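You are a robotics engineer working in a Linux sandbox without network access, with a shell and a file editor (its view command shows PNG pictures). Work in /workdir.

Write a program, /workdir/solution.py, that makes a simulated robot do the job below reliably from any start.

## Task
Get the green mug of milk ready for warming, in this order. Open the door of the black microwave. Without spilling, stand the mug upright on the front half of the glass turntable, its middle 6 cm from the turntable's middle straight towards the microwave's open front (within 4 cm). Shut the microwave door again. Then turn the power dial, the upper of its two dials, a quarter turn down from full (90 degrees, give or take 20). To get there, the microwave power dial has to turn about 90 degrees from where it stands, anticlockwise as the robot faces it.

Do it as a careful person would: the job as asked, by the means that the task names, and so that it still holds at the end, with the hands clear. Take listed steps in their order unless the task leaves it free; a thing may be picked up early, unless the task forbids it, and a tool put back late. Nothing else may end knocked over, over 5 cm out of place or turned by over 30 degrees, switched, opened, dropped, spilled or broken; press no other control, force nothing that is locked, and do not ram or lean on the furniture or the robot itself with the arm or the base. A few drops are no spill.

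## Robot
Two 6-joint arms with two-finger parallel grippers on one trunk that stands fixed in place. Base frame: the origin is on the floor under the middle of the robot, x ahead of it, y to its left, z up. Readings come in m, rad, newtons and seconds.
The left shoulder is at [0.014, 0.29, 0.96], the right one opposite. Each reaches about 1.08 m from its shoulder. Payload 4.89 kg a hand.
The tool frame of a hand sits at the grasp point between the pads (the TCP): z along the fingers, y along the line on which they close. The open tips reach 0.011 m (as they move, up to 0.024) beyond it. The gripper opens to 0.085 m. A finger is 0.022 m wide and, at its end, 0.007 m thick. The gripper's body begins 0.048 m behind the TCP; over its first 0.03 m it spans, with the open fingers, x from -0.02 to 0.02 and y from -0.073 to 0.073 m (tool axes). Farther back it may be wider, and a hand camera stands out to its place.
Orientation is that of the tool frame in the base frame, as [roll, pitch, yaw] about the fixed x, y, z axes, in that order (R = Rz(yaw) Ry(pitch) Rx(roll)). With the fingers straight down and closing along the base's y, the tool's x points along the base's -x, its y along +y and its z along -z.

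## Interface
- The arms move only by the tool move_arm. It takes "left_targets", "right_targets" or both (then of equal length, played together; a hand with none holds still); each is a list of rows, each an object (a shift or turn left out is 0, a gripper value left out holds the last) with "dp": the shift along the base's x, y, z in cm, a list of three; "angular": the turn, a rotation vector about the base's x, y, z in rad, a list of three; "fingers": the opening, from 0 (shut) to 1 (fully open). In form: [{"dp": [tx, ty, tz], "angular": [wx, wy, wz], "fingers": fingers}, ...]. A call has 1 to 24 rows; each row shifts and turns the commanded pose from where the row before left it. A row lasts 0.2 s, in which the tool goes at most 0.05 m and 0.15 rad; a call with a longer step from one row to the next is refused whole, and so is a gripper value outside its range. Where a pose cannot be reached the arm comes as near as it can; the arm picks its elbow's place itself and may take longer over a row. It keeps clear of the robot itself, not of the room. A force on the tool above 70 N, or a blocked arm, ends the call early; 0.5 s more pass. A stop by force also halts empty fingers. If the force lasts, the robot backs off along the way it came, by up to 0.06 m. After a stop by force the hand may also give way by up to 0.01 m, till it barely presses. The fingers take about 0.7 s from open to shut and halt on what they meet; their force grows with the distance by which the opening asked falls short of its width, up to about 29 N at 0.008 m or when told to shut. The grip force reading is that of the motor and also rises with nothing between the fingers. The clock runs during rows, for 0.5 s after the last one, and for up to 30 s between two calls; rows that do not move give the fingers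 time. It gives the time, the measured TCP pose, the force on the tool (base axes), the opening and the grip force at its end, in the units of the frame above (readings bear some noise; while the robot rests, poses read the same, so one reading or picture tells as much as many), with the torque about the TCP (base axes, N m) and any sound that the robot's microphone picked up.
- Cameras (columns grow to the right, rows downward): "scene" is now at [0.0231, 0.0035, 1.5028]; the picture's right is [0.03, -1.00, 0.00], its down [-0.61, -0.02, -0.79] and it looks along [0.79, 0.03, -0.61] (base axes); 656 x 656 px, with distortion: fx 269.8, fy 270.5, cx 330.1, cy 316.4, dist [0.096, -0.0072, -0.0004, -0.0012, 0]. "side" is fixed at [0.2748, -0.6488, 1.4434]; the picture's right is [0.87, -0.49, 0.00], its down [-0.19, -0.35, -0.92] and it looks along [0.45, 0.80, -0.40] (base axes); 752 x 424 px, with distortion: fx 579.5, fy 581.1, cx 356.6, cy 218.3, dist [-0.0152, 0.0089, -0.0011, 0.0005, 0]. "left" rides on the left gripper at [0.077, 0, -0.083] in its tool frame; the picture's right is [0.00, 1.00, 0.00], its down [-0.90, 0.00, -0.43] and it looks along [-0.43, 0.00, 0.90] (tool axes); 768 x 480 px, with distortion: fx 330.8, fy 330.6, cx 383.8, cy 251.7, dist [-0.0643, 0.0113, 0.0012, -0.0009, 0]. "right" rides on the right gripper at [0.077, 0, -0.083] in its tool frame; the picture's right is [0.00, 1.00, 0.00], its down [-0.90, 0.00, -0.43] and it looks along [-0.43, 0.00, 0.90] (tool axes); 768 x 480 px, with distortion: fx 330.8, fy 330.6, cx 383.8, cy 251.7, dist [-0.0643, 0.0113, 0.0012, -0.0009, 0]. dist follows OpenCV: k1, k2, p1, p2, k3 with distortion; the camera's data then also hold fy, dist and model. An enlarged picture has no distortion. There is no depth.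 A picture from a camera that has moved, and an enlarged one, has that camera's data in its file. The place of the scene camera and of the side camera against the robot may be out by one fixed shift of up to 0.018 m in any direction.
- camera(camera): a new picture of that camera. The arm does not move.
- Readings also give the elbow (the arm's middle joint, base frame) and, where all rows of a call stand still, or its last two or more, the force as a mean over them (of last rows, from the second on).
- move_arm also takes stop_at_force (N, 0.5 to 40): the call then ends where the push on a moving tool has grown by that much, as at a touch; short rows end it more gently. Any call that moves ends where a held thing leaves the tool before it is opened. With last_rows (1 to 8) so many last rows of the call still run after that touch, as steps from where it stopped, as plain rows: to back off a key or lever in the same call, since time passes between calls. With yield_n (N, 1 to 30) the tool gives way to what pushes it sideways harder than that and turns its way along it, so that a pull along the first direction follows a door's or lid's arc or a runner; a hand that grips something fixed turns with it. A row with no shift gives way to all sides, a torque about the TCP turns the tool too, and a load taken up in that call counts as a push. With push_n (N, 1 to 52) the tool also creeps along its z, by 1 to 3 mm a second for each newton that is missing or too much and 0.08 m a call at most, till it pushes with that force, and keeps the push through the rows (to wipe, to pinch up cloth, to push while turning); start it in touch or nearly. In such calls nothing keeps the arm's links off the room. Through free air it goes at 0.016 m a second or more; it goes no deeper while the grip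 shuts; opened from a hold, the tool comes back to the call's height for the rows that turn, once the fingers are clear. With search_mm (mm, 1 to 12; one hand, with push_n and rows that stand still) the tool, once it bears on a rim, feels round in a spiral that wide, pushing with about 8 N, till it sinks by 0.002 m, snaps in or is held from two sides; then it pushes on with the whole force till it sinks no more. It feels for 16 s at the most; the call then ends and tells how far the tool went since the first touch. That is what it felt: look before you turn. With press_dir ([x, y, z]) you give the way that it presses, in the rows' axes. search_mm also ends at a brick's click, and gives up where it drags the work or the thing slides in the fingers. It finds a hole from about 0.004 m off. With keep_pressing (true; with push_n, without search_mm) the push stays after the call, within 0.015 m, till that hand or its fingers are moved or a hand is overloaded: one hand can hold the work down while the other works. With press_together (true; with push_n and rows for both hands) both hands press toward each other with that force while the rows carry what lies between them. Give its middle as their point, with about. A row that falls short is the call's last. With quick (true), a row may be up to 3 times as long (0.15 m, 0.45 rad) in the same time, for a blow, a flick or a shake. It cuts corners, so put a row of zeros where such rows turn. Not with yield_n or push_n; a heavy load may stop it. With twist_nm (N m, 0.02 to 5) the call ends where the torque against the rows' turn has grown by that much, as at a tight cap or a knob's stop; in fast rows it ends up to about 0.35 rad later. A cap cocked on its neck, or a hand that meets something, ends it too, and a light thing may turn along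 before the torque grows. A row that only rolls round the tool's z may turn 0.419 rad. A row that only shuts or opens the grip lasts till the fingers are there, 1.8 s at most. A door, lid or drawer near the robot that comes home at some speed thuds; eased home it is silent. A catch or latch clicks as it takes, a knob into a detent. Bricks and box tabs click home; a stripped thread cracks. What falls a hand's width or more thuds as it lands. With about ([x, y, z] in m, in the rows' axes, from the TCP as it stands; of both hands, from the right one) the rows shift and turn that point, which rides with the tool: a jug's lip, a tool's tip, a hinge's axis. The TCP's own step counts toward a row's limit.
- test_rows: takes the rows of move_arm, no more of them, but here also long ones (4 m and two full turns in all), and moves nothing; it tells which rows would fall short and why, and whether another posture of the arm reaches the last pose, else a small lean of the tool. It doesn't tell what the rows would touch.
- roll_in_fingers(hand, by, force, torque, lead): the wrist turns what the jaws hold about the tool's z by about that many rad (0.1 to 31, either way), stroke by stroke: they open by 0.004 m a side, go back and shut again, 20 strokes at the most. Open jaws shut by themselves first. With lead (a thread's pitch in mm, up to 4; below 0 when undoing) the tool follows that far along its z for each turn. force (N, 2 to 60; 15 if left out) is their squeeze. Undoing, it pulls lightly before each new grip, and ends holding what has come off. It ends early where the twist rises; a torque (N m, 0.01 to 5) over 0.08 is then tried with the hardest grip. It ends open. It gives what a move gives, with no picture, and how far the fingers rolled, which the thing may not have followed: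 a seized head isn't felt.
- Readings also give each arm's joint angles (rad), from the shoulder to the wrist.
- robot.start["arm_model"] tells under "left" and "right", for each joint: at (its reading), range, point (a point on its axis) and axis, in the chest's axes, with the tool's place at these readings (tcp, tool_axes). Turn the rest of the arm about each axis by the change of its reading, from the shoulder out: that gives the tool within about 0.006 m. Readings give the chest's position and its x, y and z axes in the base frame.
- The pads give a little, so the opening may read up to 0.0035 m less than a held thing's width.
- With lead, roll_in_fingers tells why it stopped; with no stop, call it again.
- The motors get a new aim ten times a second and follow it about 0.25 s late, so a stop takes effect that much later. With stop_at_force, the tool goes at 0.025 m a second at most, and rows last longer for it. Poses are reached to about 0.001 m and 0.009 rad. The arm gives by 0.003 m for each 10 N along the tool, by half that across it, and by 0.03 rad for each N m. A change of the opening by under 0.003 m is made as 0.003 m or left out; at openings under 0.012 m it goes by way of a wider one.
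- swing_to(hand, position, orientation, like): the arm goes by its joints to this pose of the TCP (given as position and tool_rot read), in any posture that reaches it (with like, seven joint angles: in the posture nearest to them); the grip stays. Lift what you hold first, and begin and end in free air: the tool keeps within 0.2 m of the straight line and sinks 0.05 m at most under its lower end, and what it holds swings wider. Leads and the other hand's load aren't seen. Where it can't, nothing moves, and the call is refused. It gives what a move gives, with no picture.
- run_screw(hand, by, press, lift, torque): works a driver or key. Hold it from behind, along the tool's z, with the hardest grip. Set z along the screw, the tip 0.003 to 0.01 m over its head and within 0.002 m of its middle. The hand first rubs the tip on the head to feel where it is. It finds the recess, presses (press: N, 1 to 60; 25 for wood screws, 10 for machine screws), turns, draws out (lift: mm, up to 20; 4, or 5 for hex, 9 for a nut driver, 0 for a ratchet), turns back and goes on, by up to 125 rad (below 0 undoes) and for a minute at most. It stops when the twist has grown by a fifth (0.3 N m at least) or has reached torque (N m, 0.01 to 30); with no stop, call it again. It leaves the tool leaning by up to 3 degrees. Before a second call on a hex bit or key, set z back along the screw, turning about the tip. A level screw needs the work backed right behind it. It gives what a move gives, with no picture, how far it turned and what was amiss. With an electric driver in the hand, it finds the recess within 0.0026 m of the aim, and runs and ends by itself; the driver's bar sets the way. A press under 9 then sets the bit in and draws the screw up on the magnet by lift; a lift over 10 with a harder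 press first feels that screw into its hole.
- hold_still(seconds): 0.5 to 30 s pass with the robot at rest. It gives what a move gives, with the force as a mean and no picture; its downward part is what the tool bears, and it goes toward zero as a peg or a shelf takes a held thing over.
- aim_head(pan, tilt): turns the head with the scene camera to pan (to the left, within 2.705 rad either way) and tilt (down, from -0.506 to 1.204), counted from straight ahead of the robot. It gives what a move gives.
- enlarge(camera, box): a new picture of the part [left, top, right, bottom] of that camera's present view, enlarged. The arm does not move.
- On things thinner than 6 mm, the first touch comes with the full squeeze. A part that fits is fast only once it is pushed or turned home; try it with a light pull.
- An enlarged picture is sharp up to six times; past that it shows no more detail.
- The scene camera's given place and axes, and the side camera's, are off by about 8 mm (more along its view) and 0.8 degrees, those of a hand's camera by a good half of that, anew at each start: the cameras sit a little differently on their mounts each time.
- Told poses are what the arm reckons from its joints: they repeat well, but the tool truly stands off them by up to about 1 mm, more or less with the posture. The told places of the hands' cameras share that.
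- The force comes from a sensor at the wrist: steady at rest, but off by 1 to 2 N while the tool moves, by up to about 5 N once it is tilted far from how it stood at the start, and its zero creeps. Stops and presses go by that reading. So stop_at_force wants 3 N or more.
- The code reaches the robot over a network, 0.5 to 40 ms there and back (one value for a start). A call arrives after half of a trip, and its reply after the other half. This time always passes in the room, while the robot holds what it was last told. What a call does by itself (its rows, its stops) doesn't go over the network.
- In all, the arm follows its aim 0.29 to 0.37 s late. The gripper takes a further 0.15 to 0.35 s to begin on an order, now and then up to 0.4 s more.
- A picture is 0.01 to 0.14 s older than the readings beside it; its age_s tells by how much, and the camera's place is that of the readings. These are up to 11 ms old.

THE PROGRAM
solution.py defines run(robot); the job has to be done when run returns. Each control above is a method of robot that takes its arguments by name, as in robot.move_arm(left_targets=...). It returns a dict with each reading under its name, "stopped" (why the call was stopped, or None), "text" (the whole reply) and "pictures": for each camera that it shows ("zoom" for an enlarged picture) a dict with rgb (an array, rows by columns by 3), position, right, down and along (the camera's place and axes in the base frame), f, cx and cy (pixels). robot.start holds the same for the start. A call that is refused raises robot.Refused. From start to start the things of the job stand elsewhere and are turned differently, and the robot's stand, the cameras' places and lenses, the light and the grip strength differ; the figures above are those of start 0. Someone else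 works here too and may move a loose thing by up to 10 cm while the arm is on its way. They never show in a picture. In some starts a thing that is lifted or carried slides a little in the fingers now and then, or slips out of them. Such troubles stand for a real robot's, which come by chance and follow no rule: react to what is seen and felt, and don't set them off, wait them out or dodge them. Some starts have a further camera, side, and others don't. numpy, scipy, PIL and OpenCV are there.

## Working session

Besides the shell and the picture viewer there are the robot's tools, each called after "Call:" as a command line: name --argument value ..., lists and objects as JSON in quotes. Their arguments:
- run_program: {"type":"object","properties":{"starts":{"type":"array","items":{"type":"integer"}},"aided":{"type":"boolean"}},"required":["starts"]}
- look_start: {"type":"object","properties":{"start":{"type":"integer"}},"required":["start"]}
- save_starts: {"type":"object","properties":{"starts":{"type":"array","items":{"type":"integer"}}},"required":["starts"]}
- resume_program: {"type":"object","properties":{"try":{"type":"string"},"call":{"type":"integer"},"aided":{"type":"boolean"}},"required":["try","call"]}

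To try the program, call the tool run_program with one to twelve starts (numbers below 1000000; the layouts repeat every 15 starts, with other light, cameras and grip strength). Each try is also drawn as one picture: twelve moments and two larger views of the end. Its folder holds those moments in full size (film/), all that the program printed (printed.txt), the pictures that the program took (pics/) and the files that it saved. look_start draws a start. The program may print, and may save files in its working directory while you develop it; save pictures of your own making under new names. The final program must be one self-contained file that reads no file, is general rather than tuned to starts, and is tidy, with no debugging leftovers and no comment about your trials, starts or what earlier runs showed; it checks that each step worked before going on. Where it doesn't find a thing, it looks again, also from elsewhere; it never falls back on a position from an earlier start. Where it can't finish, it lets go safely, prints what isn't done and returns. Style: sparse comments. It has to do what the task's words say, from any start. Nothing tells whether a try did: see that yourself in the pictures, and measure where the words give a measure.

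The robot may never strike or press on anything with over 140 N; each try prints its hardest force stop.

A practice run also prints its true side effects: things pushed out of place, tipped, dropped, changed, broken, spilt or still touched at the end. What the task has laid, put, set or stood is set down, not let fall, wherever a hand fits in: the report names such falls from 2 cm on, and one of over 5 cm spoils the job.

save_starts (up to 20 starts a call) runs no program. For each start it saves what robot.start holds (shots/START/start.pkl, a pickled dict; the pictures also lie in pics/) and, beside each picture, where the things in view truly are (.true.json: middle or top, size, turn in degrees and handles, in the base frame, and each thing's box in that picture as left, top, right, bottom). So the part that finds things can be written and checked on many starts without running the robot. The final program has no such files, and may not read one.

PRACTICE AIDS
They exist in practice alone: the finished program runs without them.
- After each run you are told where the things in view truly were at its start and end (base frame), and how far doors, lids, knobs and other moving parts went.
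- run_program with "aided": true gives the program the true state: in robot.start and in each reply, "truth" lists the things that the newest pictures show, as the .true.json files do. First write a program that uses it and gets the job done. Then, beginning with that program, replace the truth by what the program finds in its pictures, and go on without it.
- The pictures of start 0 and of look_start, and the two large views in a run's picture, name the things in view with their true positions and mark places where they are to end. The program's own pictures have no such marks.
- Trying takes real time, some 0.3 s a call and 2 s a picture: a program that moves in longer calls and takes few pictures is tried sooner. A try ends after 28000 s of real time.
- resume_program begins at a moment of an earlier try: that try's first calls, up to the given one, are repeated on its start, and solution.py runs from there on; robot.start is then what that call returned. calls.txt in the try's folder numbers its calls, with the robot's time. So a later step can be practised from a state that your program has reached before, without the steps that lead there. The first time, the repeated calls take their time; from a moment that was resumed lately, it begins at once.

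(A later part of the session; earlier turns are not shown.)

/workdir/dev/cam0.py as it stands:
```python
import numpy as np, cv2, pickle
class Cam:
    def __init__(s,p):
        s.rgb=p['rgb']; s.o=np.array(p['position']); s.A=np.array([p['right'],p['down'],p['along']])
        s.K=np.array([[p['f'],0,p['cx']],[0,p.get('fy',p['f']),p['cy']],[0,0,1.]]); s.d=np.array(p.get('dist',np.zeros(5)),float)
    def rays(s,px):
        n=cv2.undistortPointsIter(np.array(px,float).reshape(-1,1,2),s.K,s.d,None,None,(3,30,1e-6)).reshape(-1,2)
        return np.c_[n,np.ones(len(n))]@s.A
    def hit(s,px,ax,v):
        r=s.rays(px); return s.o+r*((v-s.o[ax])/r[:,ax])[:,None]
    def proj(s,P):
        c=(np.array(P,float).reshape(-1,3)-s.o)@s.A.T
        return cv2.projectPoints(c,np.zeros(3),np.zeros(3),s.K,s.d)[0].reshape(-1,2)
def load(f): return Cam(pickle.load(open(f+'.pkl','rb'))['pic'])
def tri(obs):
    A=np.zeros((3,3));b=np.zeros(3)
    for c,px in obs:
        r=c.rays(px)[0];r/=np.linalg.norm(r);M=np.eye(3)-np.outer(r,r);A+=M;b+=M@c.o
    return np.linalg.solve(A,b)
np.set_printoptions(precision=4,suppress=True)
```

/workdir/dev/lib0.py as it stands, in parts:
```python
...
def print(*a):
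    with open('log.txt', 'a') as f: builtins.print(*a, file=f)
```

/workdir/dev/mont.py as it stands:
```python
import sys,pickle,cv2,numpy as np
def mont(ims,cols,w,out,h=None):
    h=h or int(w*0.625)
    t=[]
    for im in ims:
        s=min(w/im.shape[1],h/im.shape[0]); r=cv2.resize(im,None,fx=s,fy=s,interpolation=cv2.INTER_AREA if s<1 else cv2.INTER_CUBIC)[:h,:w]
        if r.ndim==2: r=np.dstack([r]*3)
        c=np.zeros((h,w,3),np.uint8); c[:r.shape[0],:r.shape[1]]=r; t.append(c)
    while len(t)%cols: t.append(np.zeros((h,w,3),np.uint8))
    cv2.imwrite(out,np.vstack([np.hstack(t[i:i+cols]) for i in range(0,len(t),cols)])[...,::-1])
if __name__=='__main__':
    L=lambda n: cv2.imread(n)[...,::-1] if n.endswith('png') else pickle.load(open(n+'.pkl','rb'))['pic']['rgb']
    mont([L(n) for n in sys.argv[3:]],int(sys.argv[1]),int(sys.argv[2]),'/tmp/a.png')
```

Call:
run_program --starts '[1,2,3,5,6,9,11,12,13,14]' --aided true

```text
start 1: the program crashed; ended at 123 s after 86 calls; force stops 1, the hardest at 114 N; side effects: mug tipped; spilled 99 ml or g; microwave door is still touched; something was spilt; picture: runs/004_start1/film.png
truly, at the start (base frame, m): microwave door middle [0.838, -0.044, 0.991], turned to 0.0 degrees (shut 0.0, open 100.0); mug middle [0.81, 0.41, 0.957], turned 164.0 degrees; microwave plate top [1.004, -0.052, 0.902], turned -90.0 degrees; microwave power dial middle [0.811, -0.273, 1.044], turned to 180.0 degrees (shut 0.0, open 180.0)
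truly, at the end (base frame, m): microwave door middle [0.755, -0.03, 0.991], turned to 28.2 degrees (shut 0.0, open 100.0); mug middle [0.808, -0.089, 0.906], turned 84.0 degrees; microwave plate top [1.004, -0.052, 0.902], turned -90.0 degrees; microwave power dial middle [0.811, -0.273, 1.044], turned to 180.0 degrees (shut 0.0, open 180.0); microwave timer dial middle [0.811, -0.273, 0.947], turned to 0.0 degrees (shut 0.0, open 300.0); microwave turntable middle [1.004, -0.052, 0.898], turned to 0.1 degrees (shut 0.0, open 90.0)
truly, parts that move: microwave door turns from 0 (shut) to 100 (open) degrees: 0 at the start, 0 to 89.7 on the way, 28.2 at the end; microwave power dial turns from 0 (shut) to 180 (open) degrees: 180 at the start, 180 to 180 on the way, 180 at the end; microwave timer dial turns from 0 (shut) to 300 (open) degrees: 0 at the start, 0 to 0 on the way, 0 at the end; microwave turntable turns from 0 (shut) to 90 (open) degrees: 0 at the start, 0 to 0.2 on the way, 0.1 at the end; kettle switch turns from 0 (shut) to 14 (open) degrees: 0 at the start, 0 to 0 on the way, 0 at the end; kettle lid turns from 0 (shut) to 82 (open) degrees: -0 at the start, -0 to -0 on the way, -0 at the end
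Traceback (most recent call last):
  File "solution.py", line 202, in run
    L.follow([arc(t)]); L.show(f'shut {t}')
    ~~~~~~~~^^^^^^^^^^
  File "solution.py", line 74, in follow
    r = self.rows(rows[i:i + 24], **o)
  File "solution.py", line 65, in rows
    return self.c.take(self.c.robot.move_arm(**{f'{self.side}_targets': rows}, **o))
                       ~~~~~~~~~~~~~~~~~~~~~^^^^^^^^^^^^^^^^^^^^^^^^^^^^^^^^^^^^^^^
Refused: row 1 steps farther than a row can; nothing moved

start 2: the program ran to its end; ended at 167 s after 114 calls; force stops 0; side effects: none; picture: runs/004_start2/film.png
truly, at the start (base frame, m): microwave door middle [0.838, -0.044, 0.991], turned to 0.0 degrees (shut 0.0, open 100.0); mug middle [0.841, 0.387, 0.957], turned -15.0 degrees; microwave power dial middle [0.811, -0.273, 1.044], turned to 180.0 degrees (shut 0.0, open 180.0); microwave timer dial middle [0.811, -0.273, 0.947], turned to 0.0 degrees (shut 0.0, open 300.0)
truly, at the end (base frame, m): microwave door middle [0.838, -0.044, 0.991], turned to 0.0 degrees (shut 0.0, open 100.0); mug middle [0.952, -0.052, 0.949], turned -3.0 degrees; microwave power dial middle [0.811, -0.273, 1.044], turned to 89.8 degrees (shut 0.0, open 180.0); microwave timer dial middle [0.811, -0.273, 0.947], turned to 0.0 degrees (shut 0.0, open 300.0); microwave turntable middle [1.004, -0.052, 0.898], turned to -0.1 degrees (shut 0.0, open 90.0)
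truly, parts that move: microwave door turns from 0 (shut) to 100 (open) degrees: 0 at the start, 0 to 89.8 on the way, 0 at the end; microwave power dial turns from 0 (shut) to 180 (open) degrees: 180 at the start, 89.8 to 180 on the way, 89.8 at the end; microwave timer dial turns from 0 (shut) to 300 (open) degrees: 0 at the start, 0 to 0 on the way, 0 at the end; microwave turntable turns from 0 (shut) to 90 (open) degrees: 0 at the start, -0.1 to 0 on the way, -0.1 at the end; kettle switch turns from 0 (shut) to 14 (open) degrees: 0 at the start, 0 to 0 on the way, 0 at the end; kettle lid turns from 0 (shut) to 82 (open) degrees: -0 at the start, -0 to -0 on the way, -0 at the end

start 3: the program ran to its end; ended at 161 s after 116 calls; force stops 1, the hardest at 118 N; side effects: none; picture: runs/004_start3/film.png
truly, at the start (base frame, m): microwave door middle [0.688, -0.194, 0.991], turned to 0.0 degrees (shut 0.0, open 100.0); mug middle [0.617, 0.269, 0.957], turned 174.0 degrees; microwave power dial middle [0.66, -0.423, 1.044], turned to 180.0 degrees (shut 0.0, open 180.0); microwave timer dial middle [0.66, -0.423, 0.947], turned to 0.0 degrees (shut 0.0, open 300.0)
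truly, at the end (base frame, m): microwave door middle [0.688, -0.194, 0.991], turned to 0.0 degrees (shut 0.0, open 100.0); mug middle [0.576, 0.115, 0.957], turned 30.0 degrees; microwave plate top [0.854, -0.202, 0.902], turned -90.0 degrees; microwave power dial middle [0.66, -0.423, 1.044], turned to 89.9 degrees (shut 0.0, open 180.0); microwave timer dial middle [0.66, -0.423, 0.947], turned to 0.0 degrees (shut 0.0, open 300.0); microwave turntable middle [0.854, -0.202, 0.898], turned to 0.0 degrees (shut 0.0, open 90.0); colander middle [0.688, 0.518, 0.972], turned 100.0 degrees
truly, parts that move: microwave door turns from 0 (shut) to 100 (open) degrees: 0 at the start, 0 to 90.2 on the way, 0 at the end; microwave power dial turns from 0 (shut) to 180 (open) degrees: 180 at the start, 89.9 to 180 on the way, 89.9 at the end; microwave timer dial turns from 0 (shut) to 300 (open) degrees: 0 at the start, 0 to 0 on the way, 0 at the end; kettle switch turns from 0 (shut) to 14 (open) degrees: 0 at the start, 0 to 0 on the way, 0 at the end; kettle lid turns from 0 (shut) to 82 (open) degrees: -0 at the start, -0 to -0 on the way, -0 at the end; microwave turntable turns from 0 (shut) to 90 (open) degrees: 0 at the start, 0 to 0 on the way, 0 at the end

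start 5: the program ran to its end; ended at 153 s after 114 calls; force stops 0; side effects: none; picture: runs/004_start5/film.png
truly, at the start (base frame, m): microwave door middle [0.838, -0.044, 0.991], turned to 0.0 degrees (shut 0.0, open 100.0); mug middle [0.792, 0.253, 0.957], turned -88.0 degrees; microwave plate top [1.004, -0.052, 0.902], turned -90.0 degrees; microwave power dial middle [0.81, -0.273, 1.044], turned to 180.0 degrees (shut 0.0, open 180.0); microwave timer dial middle [0.81, -0.273, 0.947], turned to 0.0 degrees (shut 0.0, open 300.0)
truly, at the end (base frame, m): microwave door middle [0.838, -0.044, 0.991], turned to 0.0 degrees (shut 0.0, open 100.0); mug middle [0.954, -0.052, 0.949], turned 0.0 degrees; microwave power dial middle [0.81, -0.273, 1.044], turned to 90.5 degrees (shut 0.0, open 180.0); microwave timer dial middle [0.81, -0.273, 0.947], turned to 0.0 degrees (shut 0.0, open 300.0); microwave turntable middle [1.004, -0.052, 0.898], turned to 0.0 degrees (shut 0.0, open 90.0)
truly, parts that move: microwave door turns from 0 (shut) to 100 (open) degrees: 0 at the start, 0 to 90 on the way, 0 at the end; microwave power dial turns from 0 (shut) to 180 (open) degrees: 180 at the start, 90.5 to 180 on the way, 90.5 at the end; microwave timer dial turns from 0 (shut) to 300 (open) degrees: 0 at the start, 0 to 0 on the way, 0 at the end; microwave turntable turns from 0 (shut) to 90 (open) degrees: 0 at the start, 0 to 0 on the way, 0 at the end; kettle switch turns from 0 (shut) to 14 (open) degrees: 0 at the start, 0 to 0 on the way, 0 at the end; kettle lid turns from 0 (shut) to 82 (open) degrees: -0 at the start, -0 to -0 on the way, -0 at the end

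start 6: the program ran to its end; ended at 152 s after 114 calls; force stops 0; side effects: none; picture: runs/004_start6/film.png
truly, at the start (base frame, m): microwave door middle [0.888, 0.006, 0.991], turned to 0.0 degrees (shut 0.0, open 100.0); mug middle [0.846, 0.379, 0.957], turned 18.0 degrees; microwave power dial middle [0.86, -0.223, 1.044], turned to 180.0 degrees (shut 0.0, open 180.0); microwave timer dial middle [0.86, -0.223, 0.947], turned to 0.0 degrees (shut 0.0, open 300.0)
truly, at the end (base frame, m): microwave door middle [0.888, 0.006, 0.991], turned to 0.0 degrees (shut 0.0, open 100.0); mug middle [1.002, -0.002, 0.949], turned 0.0 degrees; microwave power dial middle [0.86, -0.223, 1.044], turned to 90.1 degrees (shut 0.0, open 180.0); microwave timer dial middle [0.86, -0.223, 0.947], turned to 0.0 degrees (shut 0.0, open 300.0); microwave turntable middle [1.054, -0.002, 0.898], turned to -0.0 degrees (shut 0.0, open 90.0)
truly, parts that move: microwave door turns from 0 (shut) to 100 (open) degrees: 0 at the start, 0 to 89.9 on the way, 0 at the end; microwave power dial turns from 0 (shut) to 180 (open) degrees: 180 at the start, 90.1 to 180 on the way, 90.1 at the end; microwave timer dial turns from 0 (shut) to 300 (open) degrees: 0 at the start, 0 to 0 on the way, 0 at the end; microwave turntable turns from 0 (shut) to 90 (open) degrees: 0 at the start, 0 to 0 on the way, -0 at the end; kettle switch turns from 0 (shut) to 14 (open) degrees: 0 at the start, 0 to 0 on the way, 0 at the end; kettle lid turns from 0 (shut) to 82 (open) degrees: -0 at the start, -0 to -0 on the way, -0 at the end

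start 9: the program ran to its end; ended at 160 s after 114 calls; force stops 0; side effects: none; picture: runs/004_start9/film.png
truly, at the start (base frame, m): microwave door middle [0.838, -0.044, 0.991], turned to 0.0 degrees (shut 0.0, open 100.0); mug middle [0.838, 0.44, 0.957], turned 93.0 degrees; microwave plate top [1.004, -0.052, 0.902], turned -90.0 degrees; microwave power dial middle [0.81, -0.273, 1.044], turned to 180.0 degrees (shut 0.0, open 180.0); microwave timer dial middle [0.81, -0.273, 0.947], turned to 0.0 degrees (shut 0.0, open 300.0)
truly, at the end (base frame, m): microwave door middle [0.838, -0.044, 0.991], turned to 0.0 degrees (shut 0.0, open 100.0); mug middle [0.954, -0.051, 0.949], turned 0.0 degrees; microwave power dial middle [0.81, -0.273, 1.044], turned to 90.1 degrees (shut 0.0, open 180.0); microwave timer dial middle [0.81, -0.273, 0.947], turned to 0.0 degrees (shut 0.0, open 300.0); microwave turntable middle [1.004, -0.052, 0.898], turned to -0.1 degrees (shut 0.0, open 90.0)
truly, parts that move: microwave door turns from 0 (shut) to 100 (open) degrees: 0 at the start, 0 to 90.1 on the way, 0 at the end; microwave power dial turns from 0 (shut) to 180 (open) degrees: 180 at the start, 90.1 to 180 on the way, 90.1 at the end; microwave timer dial turns from 0 (shut) to 300 (open) degrees: 0 at the start, 0 to 0 on the way, 0 at the end; microwave turntable turns from 0 (shut) to 90 (open) degrees: 0 at the start, -0.1 to 0 on the way, -0.1 at the end; kettle lid turns from 0 (shut) to 82 (open) degrees: -0 at the start, -0 to -0 on the way, -0 at the end; kettle switch turns from 0 (shut) to 14 (open) degrees: 0 at the start, 0 to 0 on the way, 0 at the end

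start 11: the program ran to its end; ended at 275 s after 134 calls; force stops 7, the hardest at 126 N; side effects: none; picture: runs/004_start11/film.png
truly, at the start (base frame, m): microwave door middle [0.688, 0.006, 0.991], turned to 0.0 degrees (shut 0.0, open 100.0); mug middle [0.673, 0.414, 0.957], turned -167.0 degrees; microwave power dial middle [0.66, -0.223, 1.044], turned to 180.0 degrees (shut 0.0, open 180.0); microwave timer dial middle [0.66, -0.223, 0.947], turned to 0.0 degrees (shut 0.0, open 300.0)
truly, at the end (base frame, m): microwave door middle [0.688, 0.006, 0.991], turned to 0.0 degrees (shut 0.0, open 100.0); mug middle [0.578, 0.318, 0.957], turned 30.0 degrees; microwave plate top [0.854, -0.002, 0.902], turned -90.0 degrees; microwave power dial middle [0.66, -0.223, 1.044], turned to 180.0 degrees (shut 0.0, open 180.0); microwave timer dial middle [0.66, -0.223, 0.947], turned to 0.0 degrees (shut 0.0, open 300.0); microwave turntable middle [0.854, -0.002, 0.898], turned to 0.0 degrees (shut 0.0, open 90.0)
truly, parts that move: microwave door turns from 0 (shut) to 100 (open) degrees: 0 at the start, 0 to 90.1 on the way, 0 at the end; microwave power dial turns from 0 (shut) to 180 (open) degrees: 180 at the start, 180 to 180 on the way, 180 at the end; microwave timer dial turns from 0 (shut) to 300 (open) degrees: 0 at the start, 0 to 0 on the way, 0 at the end; kettle switch turns from 0 (shut) to 14 (open) degrees: 0 at the start, 0 to 0 on the way, 0 at the end; kettle lid turns from 0 (shut) to 82 (open) degrees: -0 at the start, -0 to -0 on the way, -0 at the end; microwave turntable turns from 0 (shut) to 90 (open) degrees: 0 at the start, 0 to 0 on the way, 0 at the end

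start 12: the program ran to its end; ended at 165 s after 114 calls; force stops 0; side effects: none; picture: runs/004_start12/film.png
truly, at the start (base frame, m): microwave door middle [0.888, 0.006, 0.991], turned to 0.0 degrees (shut 0.0, open 100.0); mug middle [0.784, 0.451, 0.957], turned -79.0 degrees; microwave power dial middle [0.86, -0.223, 1.044], turned to 180.0 degrees (shut 0.0, open 180.0); microwave timer dial middle [0.86, -0.223, 0.947], turned to 0.0 degrees (shut 0.0, open 300.0)
truly, at the end (base frame, m): microwave door middle [0.888, 0.006, 0.991], turned to 0.0 degrees (shut 0.0, open 100.0); mug middle [1.004, -0.002, 0.949], turned 0.0 degrees; microwave power dial middle [0.86, -0.223, 1.044], turned to 90.2 degrees (shut 0.0, open 180.0); microwave timer dial middle [0.86, -0.223, 0.947], turned to 0.0 degrees (shut 0.0, open 300.0); microwave turntable middle [1.054, -0.002, 0.898], turned to -0.1 degrees (shut 0.0, open 90.0)
truly, parts that move: microwave door turns from 0 (shut) to 100 (open) degrees: 0 at the start, 0 to 90 on the way, 0 at the end; microwave power dial turns from 0 (shut) to 180 (open) degrees: 180 at the start, 90.2 to 180 on the way, 90.2 at the end; microwave timer dial turns from 0 (shut) to 300 (open) degrees: 0 at the start, 0 to 0 on the way, 0 at the end; microwave turntable turns from 0 (shut) to 90 (open) degrees: 0 at the start, -0.1 to 0 on the way, -0.1 at the end; kettle switch turns from 0 (shut) to 14 (open) degrees: 0 at the start, 0 to 0 on the way, 0 at the end; kettle lid turns from 0 (shut) to 82 (open) degrees: -0 at the start, -0 to -0 on the way, -0 at the end

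start 13: the program ran to its end; ended at 156 s after 114 calls; force stops 0; side effects: none; picture: runs/004_start13/film.png
truly, at the start (base frame, m): microwave door middle [0.838, -0.044, 0.991], turned to 0.0 degrees (shut 0.0, open 100.0); mug middle [0.863, 0.34, 0.957], turned -11.0 degrees; microwave power dial middle [0.811, -0.273, 1.044], turned to 180.0 degrees (shut 0.0, open 180.0)
truly, at the end (base frame, m): microwave door middle [0.838, -0.044, 0.991], turned to 0.0 degrees (shut 0.0, open 100.0); mug middle [0.953, -0.05, 0.949], turned 0.0 degrees; microwave plate top [1.004, -0.052, 0.902], turned -90.0 degrees; microwave power dial middle [0.811, -0.273, 1.044], turned to 89.8 degrees (shut 0.0, open 180.0); microwave timer dial middle [0.811, -0.273, 0.947], turned to 0.0 degrees (shut 0.0, open 300.0); microwave turntable middle [1.004, -0.052, 0.898], turned to -0.1 degrees (shut 0.0, open 90.0)
truly, parts that move: microwave door turns from 0 (shut) to 100 (open) degrees: 0 at the start, 0 to 89.8 on the way, 0 at the end; microwave power dial turns from 0 (shut) to 180 (open) degrees: 180 at the start, 89.8 to 180 on the way, 89.8 at the end; microwave timer dial turns from 0 (shut) to 300 (open) degrees: 0 at the start, 0 to 0 on the way, 0 at the end; microwave turntable turns from 0 (shut) to 90 (open) degrees: 0 at the start, -0.1 to 0 on the way, -0.1 at the end; kettle switch turns from 0 (shut) to 14 (open) degrees: 0 at the start, 0 to 0 on the way, 0 at the end; kettle lid turns from 0 (shut) to 82 (open) degrees: -0 at the start, -0 to -0 on the way, -0 at the end

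start 14: the program ran to its end; ended at 156 s after 114 calls; force stops 0; side effects: none; picture: runs/004_start14/film.png
truly, at the start (base frame, m): microwave door middle [0.788, 0.006, 0.991], turned to 0.0 degrees (shut 0.0, open 100.0); mug middle [0.772, 0.423, 0.957], turned 82.0 degrees; microwave plate top [0.954, -0.002, 0.902], turned -90.0 degrees; microwave power dial middle [0.76, -0.223, 1.044], turned to 180.0 degrees (shut 0.0, open 180.0); microwave timer dial middle [0.76, -0.223, 0.947], turned to 0.0 degrees (shut 0.0, open 300.0)
truly, at the end (base frame, m): microwave door middle [0.788, 0.006, 0.991], turned to -0.0 degrees (shut 0.0, open 100.0); mug middle [0.903, -0.002, 0.949], turned 0.0 degrees; microwave power dial middle [0.76, -0.223, 1.044], turned to 89.7 degrees (shut 0.0, open 180.0); microwave timer dial middle [0.76, -0.223, 0.947], turned to 0.0 degrees (shut 0.0, open 300.0); microwave turntable middle [0.954, -0.002, 0.898], turned to -0.0 degrees (shut 0.0, open 90.0)
truly, parts that move: microwave door turns from 0 (shut) to 100 (open) degrees: 0 at the start, 0 to 90.1 on the way, -0 at the end; microwave power dial turns from 0 (shut) to 180 (open) degrees: 180 at the start, 89.7 to 180 on the way, 89.7 at the end; microwave timer dial turns from 0 (shut) to 300 (open) degrees: 0 at the start, 0 to 0 on the way, 0 at the end; microwave turntable turns from 0 (shut) to 90 (open) degrees: 0 at the start, 0 to 0 on the way, -0 at the end; kettle switch turns from 0 (shut) to 14 (open) degrees: 0 at the start, 0 to 0 on the way, 0 at the end; kettle lid turns from 0 (shut) to 82 (open) degrees: -0 at the start, -0 to -0 on the way, -0 at the end
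```

```bash
cd /workdir/runs; f(){ sed -e 's/ T \[[^]]*\]//' -e 's/  */ /g' | cut -c1-230; }; echo ==1; grep -v -e '^open' -e '^shut' -e '^swing' 004_start1/log.txt | f | head -40; echo ==3;  grep -v -e '^open' -e '^shut' -e '^swing' 004_start3/log.txt | f | head -24; echo ==11;  grep -v -e '^open' -e '^shut' -e '^swing' 004_start11/log.txt | f | sed -n 11,30p
```

```text
==1
mug 12.8 [0.8283 0.4048 0. ] 164.0 0 [0.91, 1.005]
A t 16.6 p [ 0.5534 -0.1021 1.0504] F [0.9 6.5 1.2] gap 0.0851 0.1
high t 23.0 p [0.7091 0.3645 1.1995] F [ 0.1 -0.8 0.8] gap 0.0851 0.0
mug 23.0 [0.8283 0.4048 0. ] 164.0 0 [0.91, 1.005]
g 0.17453292519943295 d -2.3387411976724017
mug 25.8 [0.8283 0.4048 0. ] 164.0 0 [0.91, 1.005]
down t 29.7 p [0.8288 0.4042 0.9748] F [ 0.8 -0.4 1.3] gap 0.0851 0.1
grip t 31.6 p [0.8288 0.4045 0.9747] F [ 0.9 -1.5 0.8] gap 0.0768 34.9
lift t 32.9 p [0.8294 0.4045 0.989 ] F [ 1. -1.1 -4.2] gap 0.0768 34.5
turned t 41.4 p [0.7124 0.2576 0.9889] F [ 0.6 -0.6 -3. ] gap 0.0768 34.5
 >> 45.5 ["stopped in row 18 (left hand): the force on the tool changed by as much as was asked; the commanded pose now lies on the row's line, as far along as t"]
STOP stopped in row 18 (left hand): the force on the tool changed by as much as was asked; the commanded pose now l
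set t 45.5 p [0.7123 0.2577 0.975 ] F [ 0.9 -0.7 -1. ] gap 0.0768 34.0
mug 49.0 [0.7115 0.2585 0. ] 30.0 0 [0.91, 1.005]
 t 56.0 p [ 0.5634 -0.0719 1.0511] F [ 1.5 5.7 -0.3] gap 0.0851 0.0
pre t 58.4 p [0.633 0.2137 0.9701] F [ 1.6 6.2 -0.3] gap 0.0851 0.1
mug 58.4 [0.7115 0.2585 0. ] 30.0 0 [0.91, 1.005]
at t 62.0 p [0.7136 0.2598 0.9712] F [ 1. 6. -0.2] gap 0.0851 0.2
grip t 64.2 p [0.7138 0.2594 0.9711] F [ 1.4 5.5 -0.1] gap 0.0768 34.7
lift t 66.6 p [0.7135 0.2595 0.9887] F [3.1 5.8 2.9] gap 0.0777 34.6
mug 66.6 [0.7125 0.2585 0. ] 30.0 0 [0.91, 1.005]
park t 74.7 p [ 0.704 -0.3707 0.9856] F [1.7 6. 0.4] gap 0.0777 34.7
pre handle t 80.2 p [ 0.7329 -0.166 1.0755] F [ 1.6 -1.1 4.7] gap 0.0429 0.1
at handle t 84.0 p [ 0.7832 -0.1891 1.0212] F [ 2.3 -0.9 4.5] gap 0.0429 0.0
grip t 86.1 p [ 0.7841 -0.1874 1.0212] F [3.1 2.9 4.9] gap 0.0117 35.1
45 t 96.3 p [ 0.5729 -0.0669 1.0213] F [7.4 4. 2.9] gap 0.0117 34.8
90 t 99.3 p [0.5082 0.1669 1.0215] F [ 8. -0.6 0.1] gap 0.0117 34.7
front t 104.4 p [ 0.7348 -0.0522 0.9812] F [1.1 6.2 1.2] gap 0.0777 35.0
mouth t 107.2 p [ 0.8694 -0.0508 0.9829] F [-13.5 5.9 9.4] gap 0.0777 34.4
 >> 108.2 ["stopped in row 3 (right hand): the force on the tool changed by as much as was asked; the commanded pose now lies on the row's line, as far along as t"]
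STOP stopped in row 3 (right hand): the force on the tool changed by as much as was asked; the commanded pose now l
in t 108.2 p [ 0.8756 -0.0513 0.9833] F [2.4 6. 0.9] gap 0.0777 34.2
 >> 109.7 ["stopped in row 4 (right hand): the force on the tool changed by as much as was asked; the commanded pose now lies on the row's line, as far along as t"]
STOP stopped in row 4 (right hand): the force on the tool changed by as much as was asked; the commanded pose now l
set t 109.7 p [ 0.8752 -0.0511 0.9833] F [2.2 6.2 1.5] gap 0.0777 34.3
out t 114.5 p [ 0.7854 -0.0514 0.9816] F [0.8 6.1 1. ] gap 0.0851 0.1
 >> 123.4 ['stops so far: 1, the hardest at 114 N', 'stopped in row 19 (left hand): the force on the tool passed its limit at 114 N (the readings are from after the stop); the commanded pose is now the m']
STOP stopped in row 19 (left hand): the force on the tool passed its limit at 114 N (the readings are from after th
6 t 123.4 p [ 0.6496 -0.1419 1.0234] F [-2. 2.5 4. ] gap 0.0117 34.4
==3
mug 12.7 [0.6359 0.267 0. ] 174.0 0 [0.91, 1.005]
A t 14.4 p [ 0.4306 -0.4584 1.1723] F [-0.6 -2.1 -1.5] gap 0.0851 0.1
high t 20.6 p [0.5149 0.2262 1.1998] F [ 0.1 0.8 -0.2] gap 0.0851 0.1
mug 20.6 [0.6359 0.267 0. ] 174.0 0 [0.91, 1.005]
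g 0.3490658503988659 d -2.5132741228718345
mug 23.1 [0.6359 0.267 0. ] 174.0 0 [0.91, 1.005]
down t 26.8 p [0.6356 0.2665 0.9753] F [ 0.2 0.3 -0.1] gap 0.0851 0.0
grip t 28.8 p [0.6354 0.2667 0.9755] F [-0.9 0.7 1. ] gap 0.0768 43.4
lift t 30.2 p [0.6352 0.2667 0.9905] F [-0.4 0.3 -4.7] gap 0.0768 43.1
turned t 38.6 p [0.5621 0.1077 0.9912] F [ 0.2 0.4 -4.5] gap 0.0773 43.9
 >> 40.0 ["stopped in row 5 (left hand): the force on the tool changed by as much as was asked; the commanded pose now lies on the row's line, as far along as th"]
STOP stopped in row 5 (left hand): the force on the tool changed by as much as was asked; the commanded pose now li
set t 40.0 p [0.562 0.1076 0.9892] F [-0.6 -0.1 -2.7] gap 0.0773 43.9
mug 43.3 [0.5595 0.1055 0. ] 30.0 0 [0.91, 1.005]
 t 50.5 p [ 0.4406 -0.4285 1.1721] F [-0.7 -1.6 -0.6] gap 0.0851 0.1
pre t 52.7 p [ 0.508 -0.1459 1.0926] F [-1. -2. -0.4] gap 0.0851 0.1
mug 52.7 [0.5595 0.1055 0. ] 30.0 0 [0.91, 1.005]
at t 56.1 p [ 0.5888 -0.0992 1.0926] F [-1.4 -1.4 -0.9] gap 0.0851 0.0
grip t 58.8 p [ 0.5888 -0.0992 1.0926] F [-1.5 -1.3 -1.2] gap 0.0 34.7
lift t 70.7 p [ 0.6136 -0.3053 1.2325] F [-1. -0.8 -0.7] gap 0.0 34.6
mug 70.7 [0.5595 0.1055 0. ] 30.0 0 [0.91, 1.005]
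park t 77.6 p [ 0.5791 -0.7266 1.11 ] F [-1. -0.8 -0.9] gap 0.0 35.0
pre handle t 83.5 p [ 0.5834 -0.3144 1.0777] F [-0.4 -1.1 0.4] gap 0.0423 0.0
at handle t 87.2 p [ 0.6336 -0.3374 1.0231] F [ 0.2 -0.4 0.5] gap 0.0423 0.0
==11
 >> 45.5 ["stopped in row 18 (left hand): the force on the tool changed by as much as was asked; the commanded pose now lies on the row's line, as far along as t"]
STOP stopped in row 18 (left hand): the force on the tool changed by as much as was asked; the commanded pose now l
set t 45.5 p [0.5619 0.3079 0.9746] F [-0.6 0. -2. ] gap 0.0775 32.6
mug 48.9 [0.5615 0.3085 0. ] 30.0 0 [0.91, 1.005]
 t 55.5 p [ 0.446 -0.3952 1.1934] F [ 3.3 -2.2 1.9] gap 0.0853 0.1
pre t 57.8 p [ 0.515 -0.1098 1.1136] F [ 2.5 -1.8 1.7] gap 0.0853 0.0
mug 57.8 [0.5615 0.3085 0. ] 30.0 0 [0.91, 1.005]
at t 61.4 p [ 0.5962 -0.0634 1.1141] F [ 2. -1.9 1.7] gap 0.0853 0.0
grip t 63.8 p [ 0.5962 -0.0634 1.1141] F [ 2.4 -1.9 1.6] gap 0.0 26.2
lift t 83.0 p [ 0.6294 -0.4405 1.2695] F [ 2.5 -1.4 1.4] gap 0.0 26.7
mug 83.0 [0.5615 0.3085 0. ] 30.0 0 [0.91, 1.005]
park t 90.8 p [ 0.5874 -0.6978 1.1248] F [ 3.2 -0.8 1.1] gap 0.0 26.6
pre handle t 96.7 p [ 0.5857 -0.1145 1.077 ] F [-0.6 0.5 -0.9] gap 0.0422 0.0
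at handle t 100.5 p [ 0.6346 -0.137 1.0234] F [-0.9 0.4 -0.3] gap 0.0422 0.1
grip t 102.6 p [ 0.634 -0.1382 1.0231] F [-1.5 -2.2 -0.5] gap 0.0116 32.8
45 t 112.4 p [ 0.4221 -0.017 1.0232] F [-2.4 -3.1 0.2] gap 0.0116 33.2
90 t 115.3 p [0.3579 0.2183 1.0234] F [-1.4 -0.7 0.2] gap 0.0116 32.7
front t 119.4 p [ 0.6182 -0.3781 1.1202] F [ 4.5 -1.3 0.4] gap 0.0 26.5
mouth t 122.1 p [ 0.7581 -0.378 1.118 ] F [ 4. -1. 0.2] gap 0.0 26.7
in t 125.4 p [ 0.8207 -0.3778 1.1183] F [ 3.7 -1.3 0.4] gap 0.0 26.7
```

```bash
cd /workdir/runs; python3 - <<'E'
import pickle
for s in (3,11):
    d=pickle.load(open(f'004_start{s}/ra.pkl','rb'))['read']
    print([l for l in d['text'].split('\n') if not l.startswith(('left_','chest','head'))]); print([k for k in d if not k.startswith(('left_','right_'))])
for n in ('r1','r2','r3'):
    d=pickle.load(open(f'004_start1/{n}.pkl','rb')); print(n,[ (t['centre'],t['tilt'],t['foot_top_z']) for t in d['truth'] if t['name']=='mug'], d['read']['right_position'])
for s in (1,2,3,5,6,9,11,12,13,14):
    o=[]
    for n in ('l1','r2','r3','r4'):
        d=pickle.load(open(f'004_start{s}/{n}.pkl','rb')); z=d['read']['left_position' if n[0]=='l' else 'right_position'][2]
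        o+=[(n,t['tilt'],round(z-t['foot_top_z'][0],3)) for t in d['truth'] if t['name']=='mug']
    print(s,o)
E
for s in 2 5 6 9 12 13 14; do echo $s $(grep -e '^open' -e '^shut' -e heard 004_start$s/log.txt | sed -E 's/^(open|shut) ([-0-9.]+) .* F \[ *([-0-9.]+) .*/\2:\3/; s/.*heard: ([a-z]*).*/\1/') $(grep '^grip' 004_start$s/log.txt | awk '{print $NF}'); done; cd 004_start1; python3 /workdir/dev/mont.py 4 490 r1 r2 l3 r4
```

```text
['t: 14.4', 'right_position: [0.4306, -0.4584, 1.1723]', 'right_tool_rot: [2.035, -1.569, 1.101]', 'right_contact_force: [-0.6, -2.1, -1.5]', 'right_wrist_torque: [0.03, -0.27, 0.32]', 'right_finger_gap: 0.0851', 'right_gripper_force: 0.1', 'right_joint angles: [-1.813, -1.066, 0.0, 2.36, -0.274, 0.237, 0.002]', 'right_elbow: [0.156, -0.06, 1.1649]', "right hand out of reach, approached as far as the arm can: row 5 (row 5: the arm can't take that pose from this posture; short by 0.006 m and 0.0 rad)", "right joints allow a turn about the tool's z of: [2.967, -2.967]"]
['stopped', 'text', 't', 'right hand out of reach, approached as far as the arm can', "right joints allow a turn about the tool's z of", 'chest position', 'chest axes', 'head pan, tilt', 'truth']
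['t: 15.0', 'right_position: [0.4361, -0.4248, 1.1939]', 'right_tool_rot: [0.957, -1.571, 2.187]', 'right_contact_force: [4.7, -1.4, 0.7]', 'right_wrist_torque: [0.03, 0.03, 0.34]', 'right_finger_gap: 0.0853', 'right_gripper_force: 0.0', 'right_joint angles: [-1.56, -1.047, 0.0, 2.304, -0.295, -0.007, 0.019]', 'right_elbow: [0.0631, -0.052, 1.1729]', "right hand out of reach, approached as far as the arm can: row 6 (row 6: the arm can't take that pose from this posture; short by 0.019 m and 0.0 rad)", "right joints allow a turn about the tool's z of: [4.363, -5.585]"]
['stopped', 'text', 't', 'right hand out of reach, approached as far as the arm can', "right joints allow a turn about the tool's z of", 'chest position', 'chest axes', 'head pan, tilt', 'truth']
r1 [([0.728, 0.268, 0.958], 0, [0.91, 1.005])] [0.7138, 0.2594, 0.9711]
r2 [([0.721, -0.364, 0.955], 1, [0.907, 1.003])] [0.704, -0.3707, 0.9856]
r3 [([0.753, -0.052, 0.95], 0, [0.902, 0.998])] [0.7348, -0.0522, 0.9812]
1 [('l1', 0, 0.064), ('r2', 1, 0.079), ('r3', 0, 0.079), ('r4', 18, 0.094)]
2 [('l1', 0, 0.066), ('r2', 0, 0.059), ('r3', 0, 0.06), ('r4', 0, 0.06)]
3 [('l1', 0, 0.066), ('r2', 0, 0.2), ('r3', 0, 0.195), ('r4', 0, 0.193)]
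5 [('l1', 0, 0.065), ('r2', 0, 0.059), ('r3', 1, 0.065), ('r4', 1, 0.065)]
6 [('l1', 0, 0.066), ('r2', 0, 0.059), ('r3', 1, 0.063), ('r4', 1, 0.064)]
9 [('l1', 0, 0.065), ('r2', 0, 0.06), ('r3', 0, 0.059), ('r4', 0, 0.059)]
11 [('l1', 0, 0.065), ('r2', 0, 0.215), ('r3', 0, 0.21), ('r4', 0, 0.208)]
12 [('l1', 0, 0.066), ('r2', 0, 0.059), ('r3', 0, 0.059), ('r4', 0, 0.059)]
13 [('l1', 0, 0.066), ('r2', 1, 0.064), ('r3', 1, 0.068), ('r4', 1, 0.068)]
14 [('l1', 0, 0.065), ('r2', 0, 0.067), ('r3', 1, 0.075), ('r4', 0, 0.075)]
2 0.4:2.3 0.8:8.9 1.2:14.6 1.6:19.9 2:-7.4 2.5:-2.6 3:0.6 5:-0.7 3:-0.1 2:-6.2 1.5:-10.6 1:-15. 0.5:-19.4 0:-17.2 click -0.5:-16.7 -1:-19.6 -1.5:-26.7 click 33.9 33.8 34.0 34.3
5 0.4:2.3 0.8:8.1 1.2:8.8 1.6:-4.7 2:-6.1 2.5:-1.8 3:-1.4 5:-1.5 3:-2.2 2:-7. 1.5:-10.9 1:-11.1 0.5:-10.5 click 0:-11. -0.5:-14.9 -1:-21.5 -1.5:-30.1 click 42.6 42.1 42.8 42.3
6 0.4:4.9 0.8:10.8 1.2:11.6 1.6:6.5 2:-2.4 2.5:1. 3:1.9 5:1.7 3:2.3 2:-3.1 1.5:-6.7 1:-4.8 0.5:-6.1 click 0:-6.6 -0.5:-9.4 -1:-17.8 -1.5:-25.8 click 29.9 30.6 29.7 29.7
9 0.4:3.6 0.8:8.6 1.2:7.8 1.6:1. 2:-4. 2.5:-1.6 3:-0.6 5:-2.2 3:-1.1 2:-4.9 1.5:-7.6 1:-8.4 0.5:-6.8 click 0:-7.9 -0.5:-10.2 -1:-20.5 -1.5:-25.6 click 25.6 25.7 25.6 25.5
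12 0.4:4.2 0.8:11.3 1.2:10.3 1.6:3.3 2:-3.2 2.5:-0.8 3:0.6 5:0.4 3:0.1 2:-6.2 1.5:-9.3 1:-9. click 0.5:-9.8 0:-10.6 -0.5:-14.6 -1:-23.8 -1.5:-33. click 41.8 41.0 42.0 41.5
13 0.4:5.1 0.8:10.4 1.2:16.2 1.6:21.1 2:-3.5 2.5:-0.2 3:2.3 5:1.5 3:1.5 2:-4.5 1.5:-10. 1:-13.4 0.5:-17.8 0:-15.8 click -0.5:-15. -1:-18.4 -1.5:-25.2 click 34.0 34.9 34.6 34.7
14 0.4:5.1 0.8:10.2 1.2:15.4 1.6:20.9 2:-19. 2.5:-2.6 3:0. 5:-0.4 3:-0.9 2:-5.5 1.5:-11. 1:-15.6 0.5:-19.8 0:-24.9 -0.5:-21.7 click -1:-21.8 -1.5:-24.6 click 34.6 34.7 34.7 35.1
```

View /tmp/a.png

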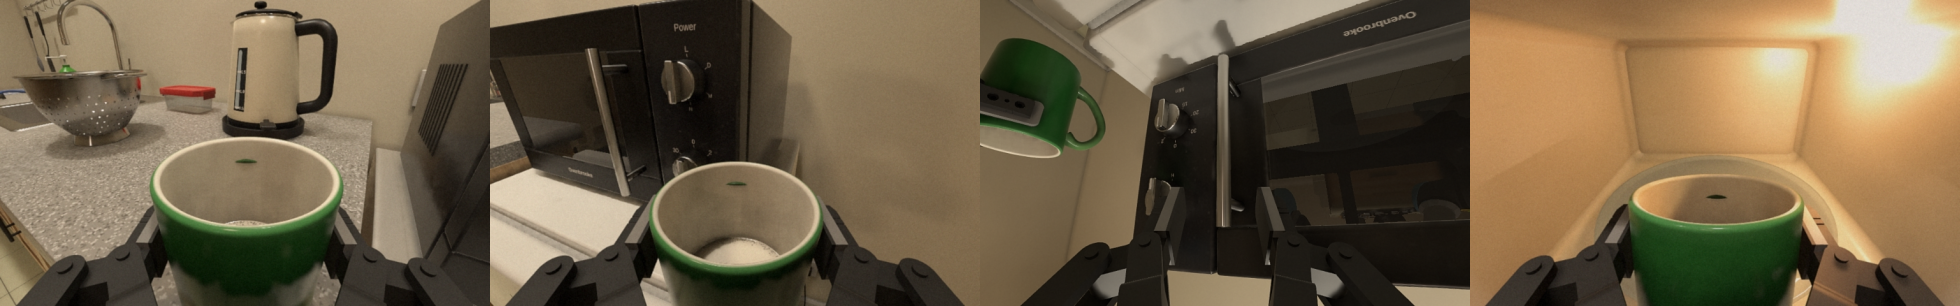

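```bash
cd /workdir/runs; cat > /tmp/t.py <<'E'
import sys; sys.path.insert(0,'/workdir/dev')
from cam0 import *
from mont import mont
D='/workdir/runs/003_start0/'
r3,r6,s1=[load(D+n) for n in 'r3 r6 s1z'.split()]
ims=[]
for s,n in((1,'cl'),(6,'cr')):
    c=load(f'/workdir/runs/004_start{s}/{n}'); im=(255*(c.rgb/255.)**0.6).astype(np.uint8); ims.append(im[255:455,180:600])
ims.append(r6.rgb[:360]); ims.append(load('/workdir/runs/004_start9/lh').rgb[:360])
mont(ims,2,768,'/tmp/a.png',366)
E
python3 /tmp/t.py
```

```text
(no output)
```

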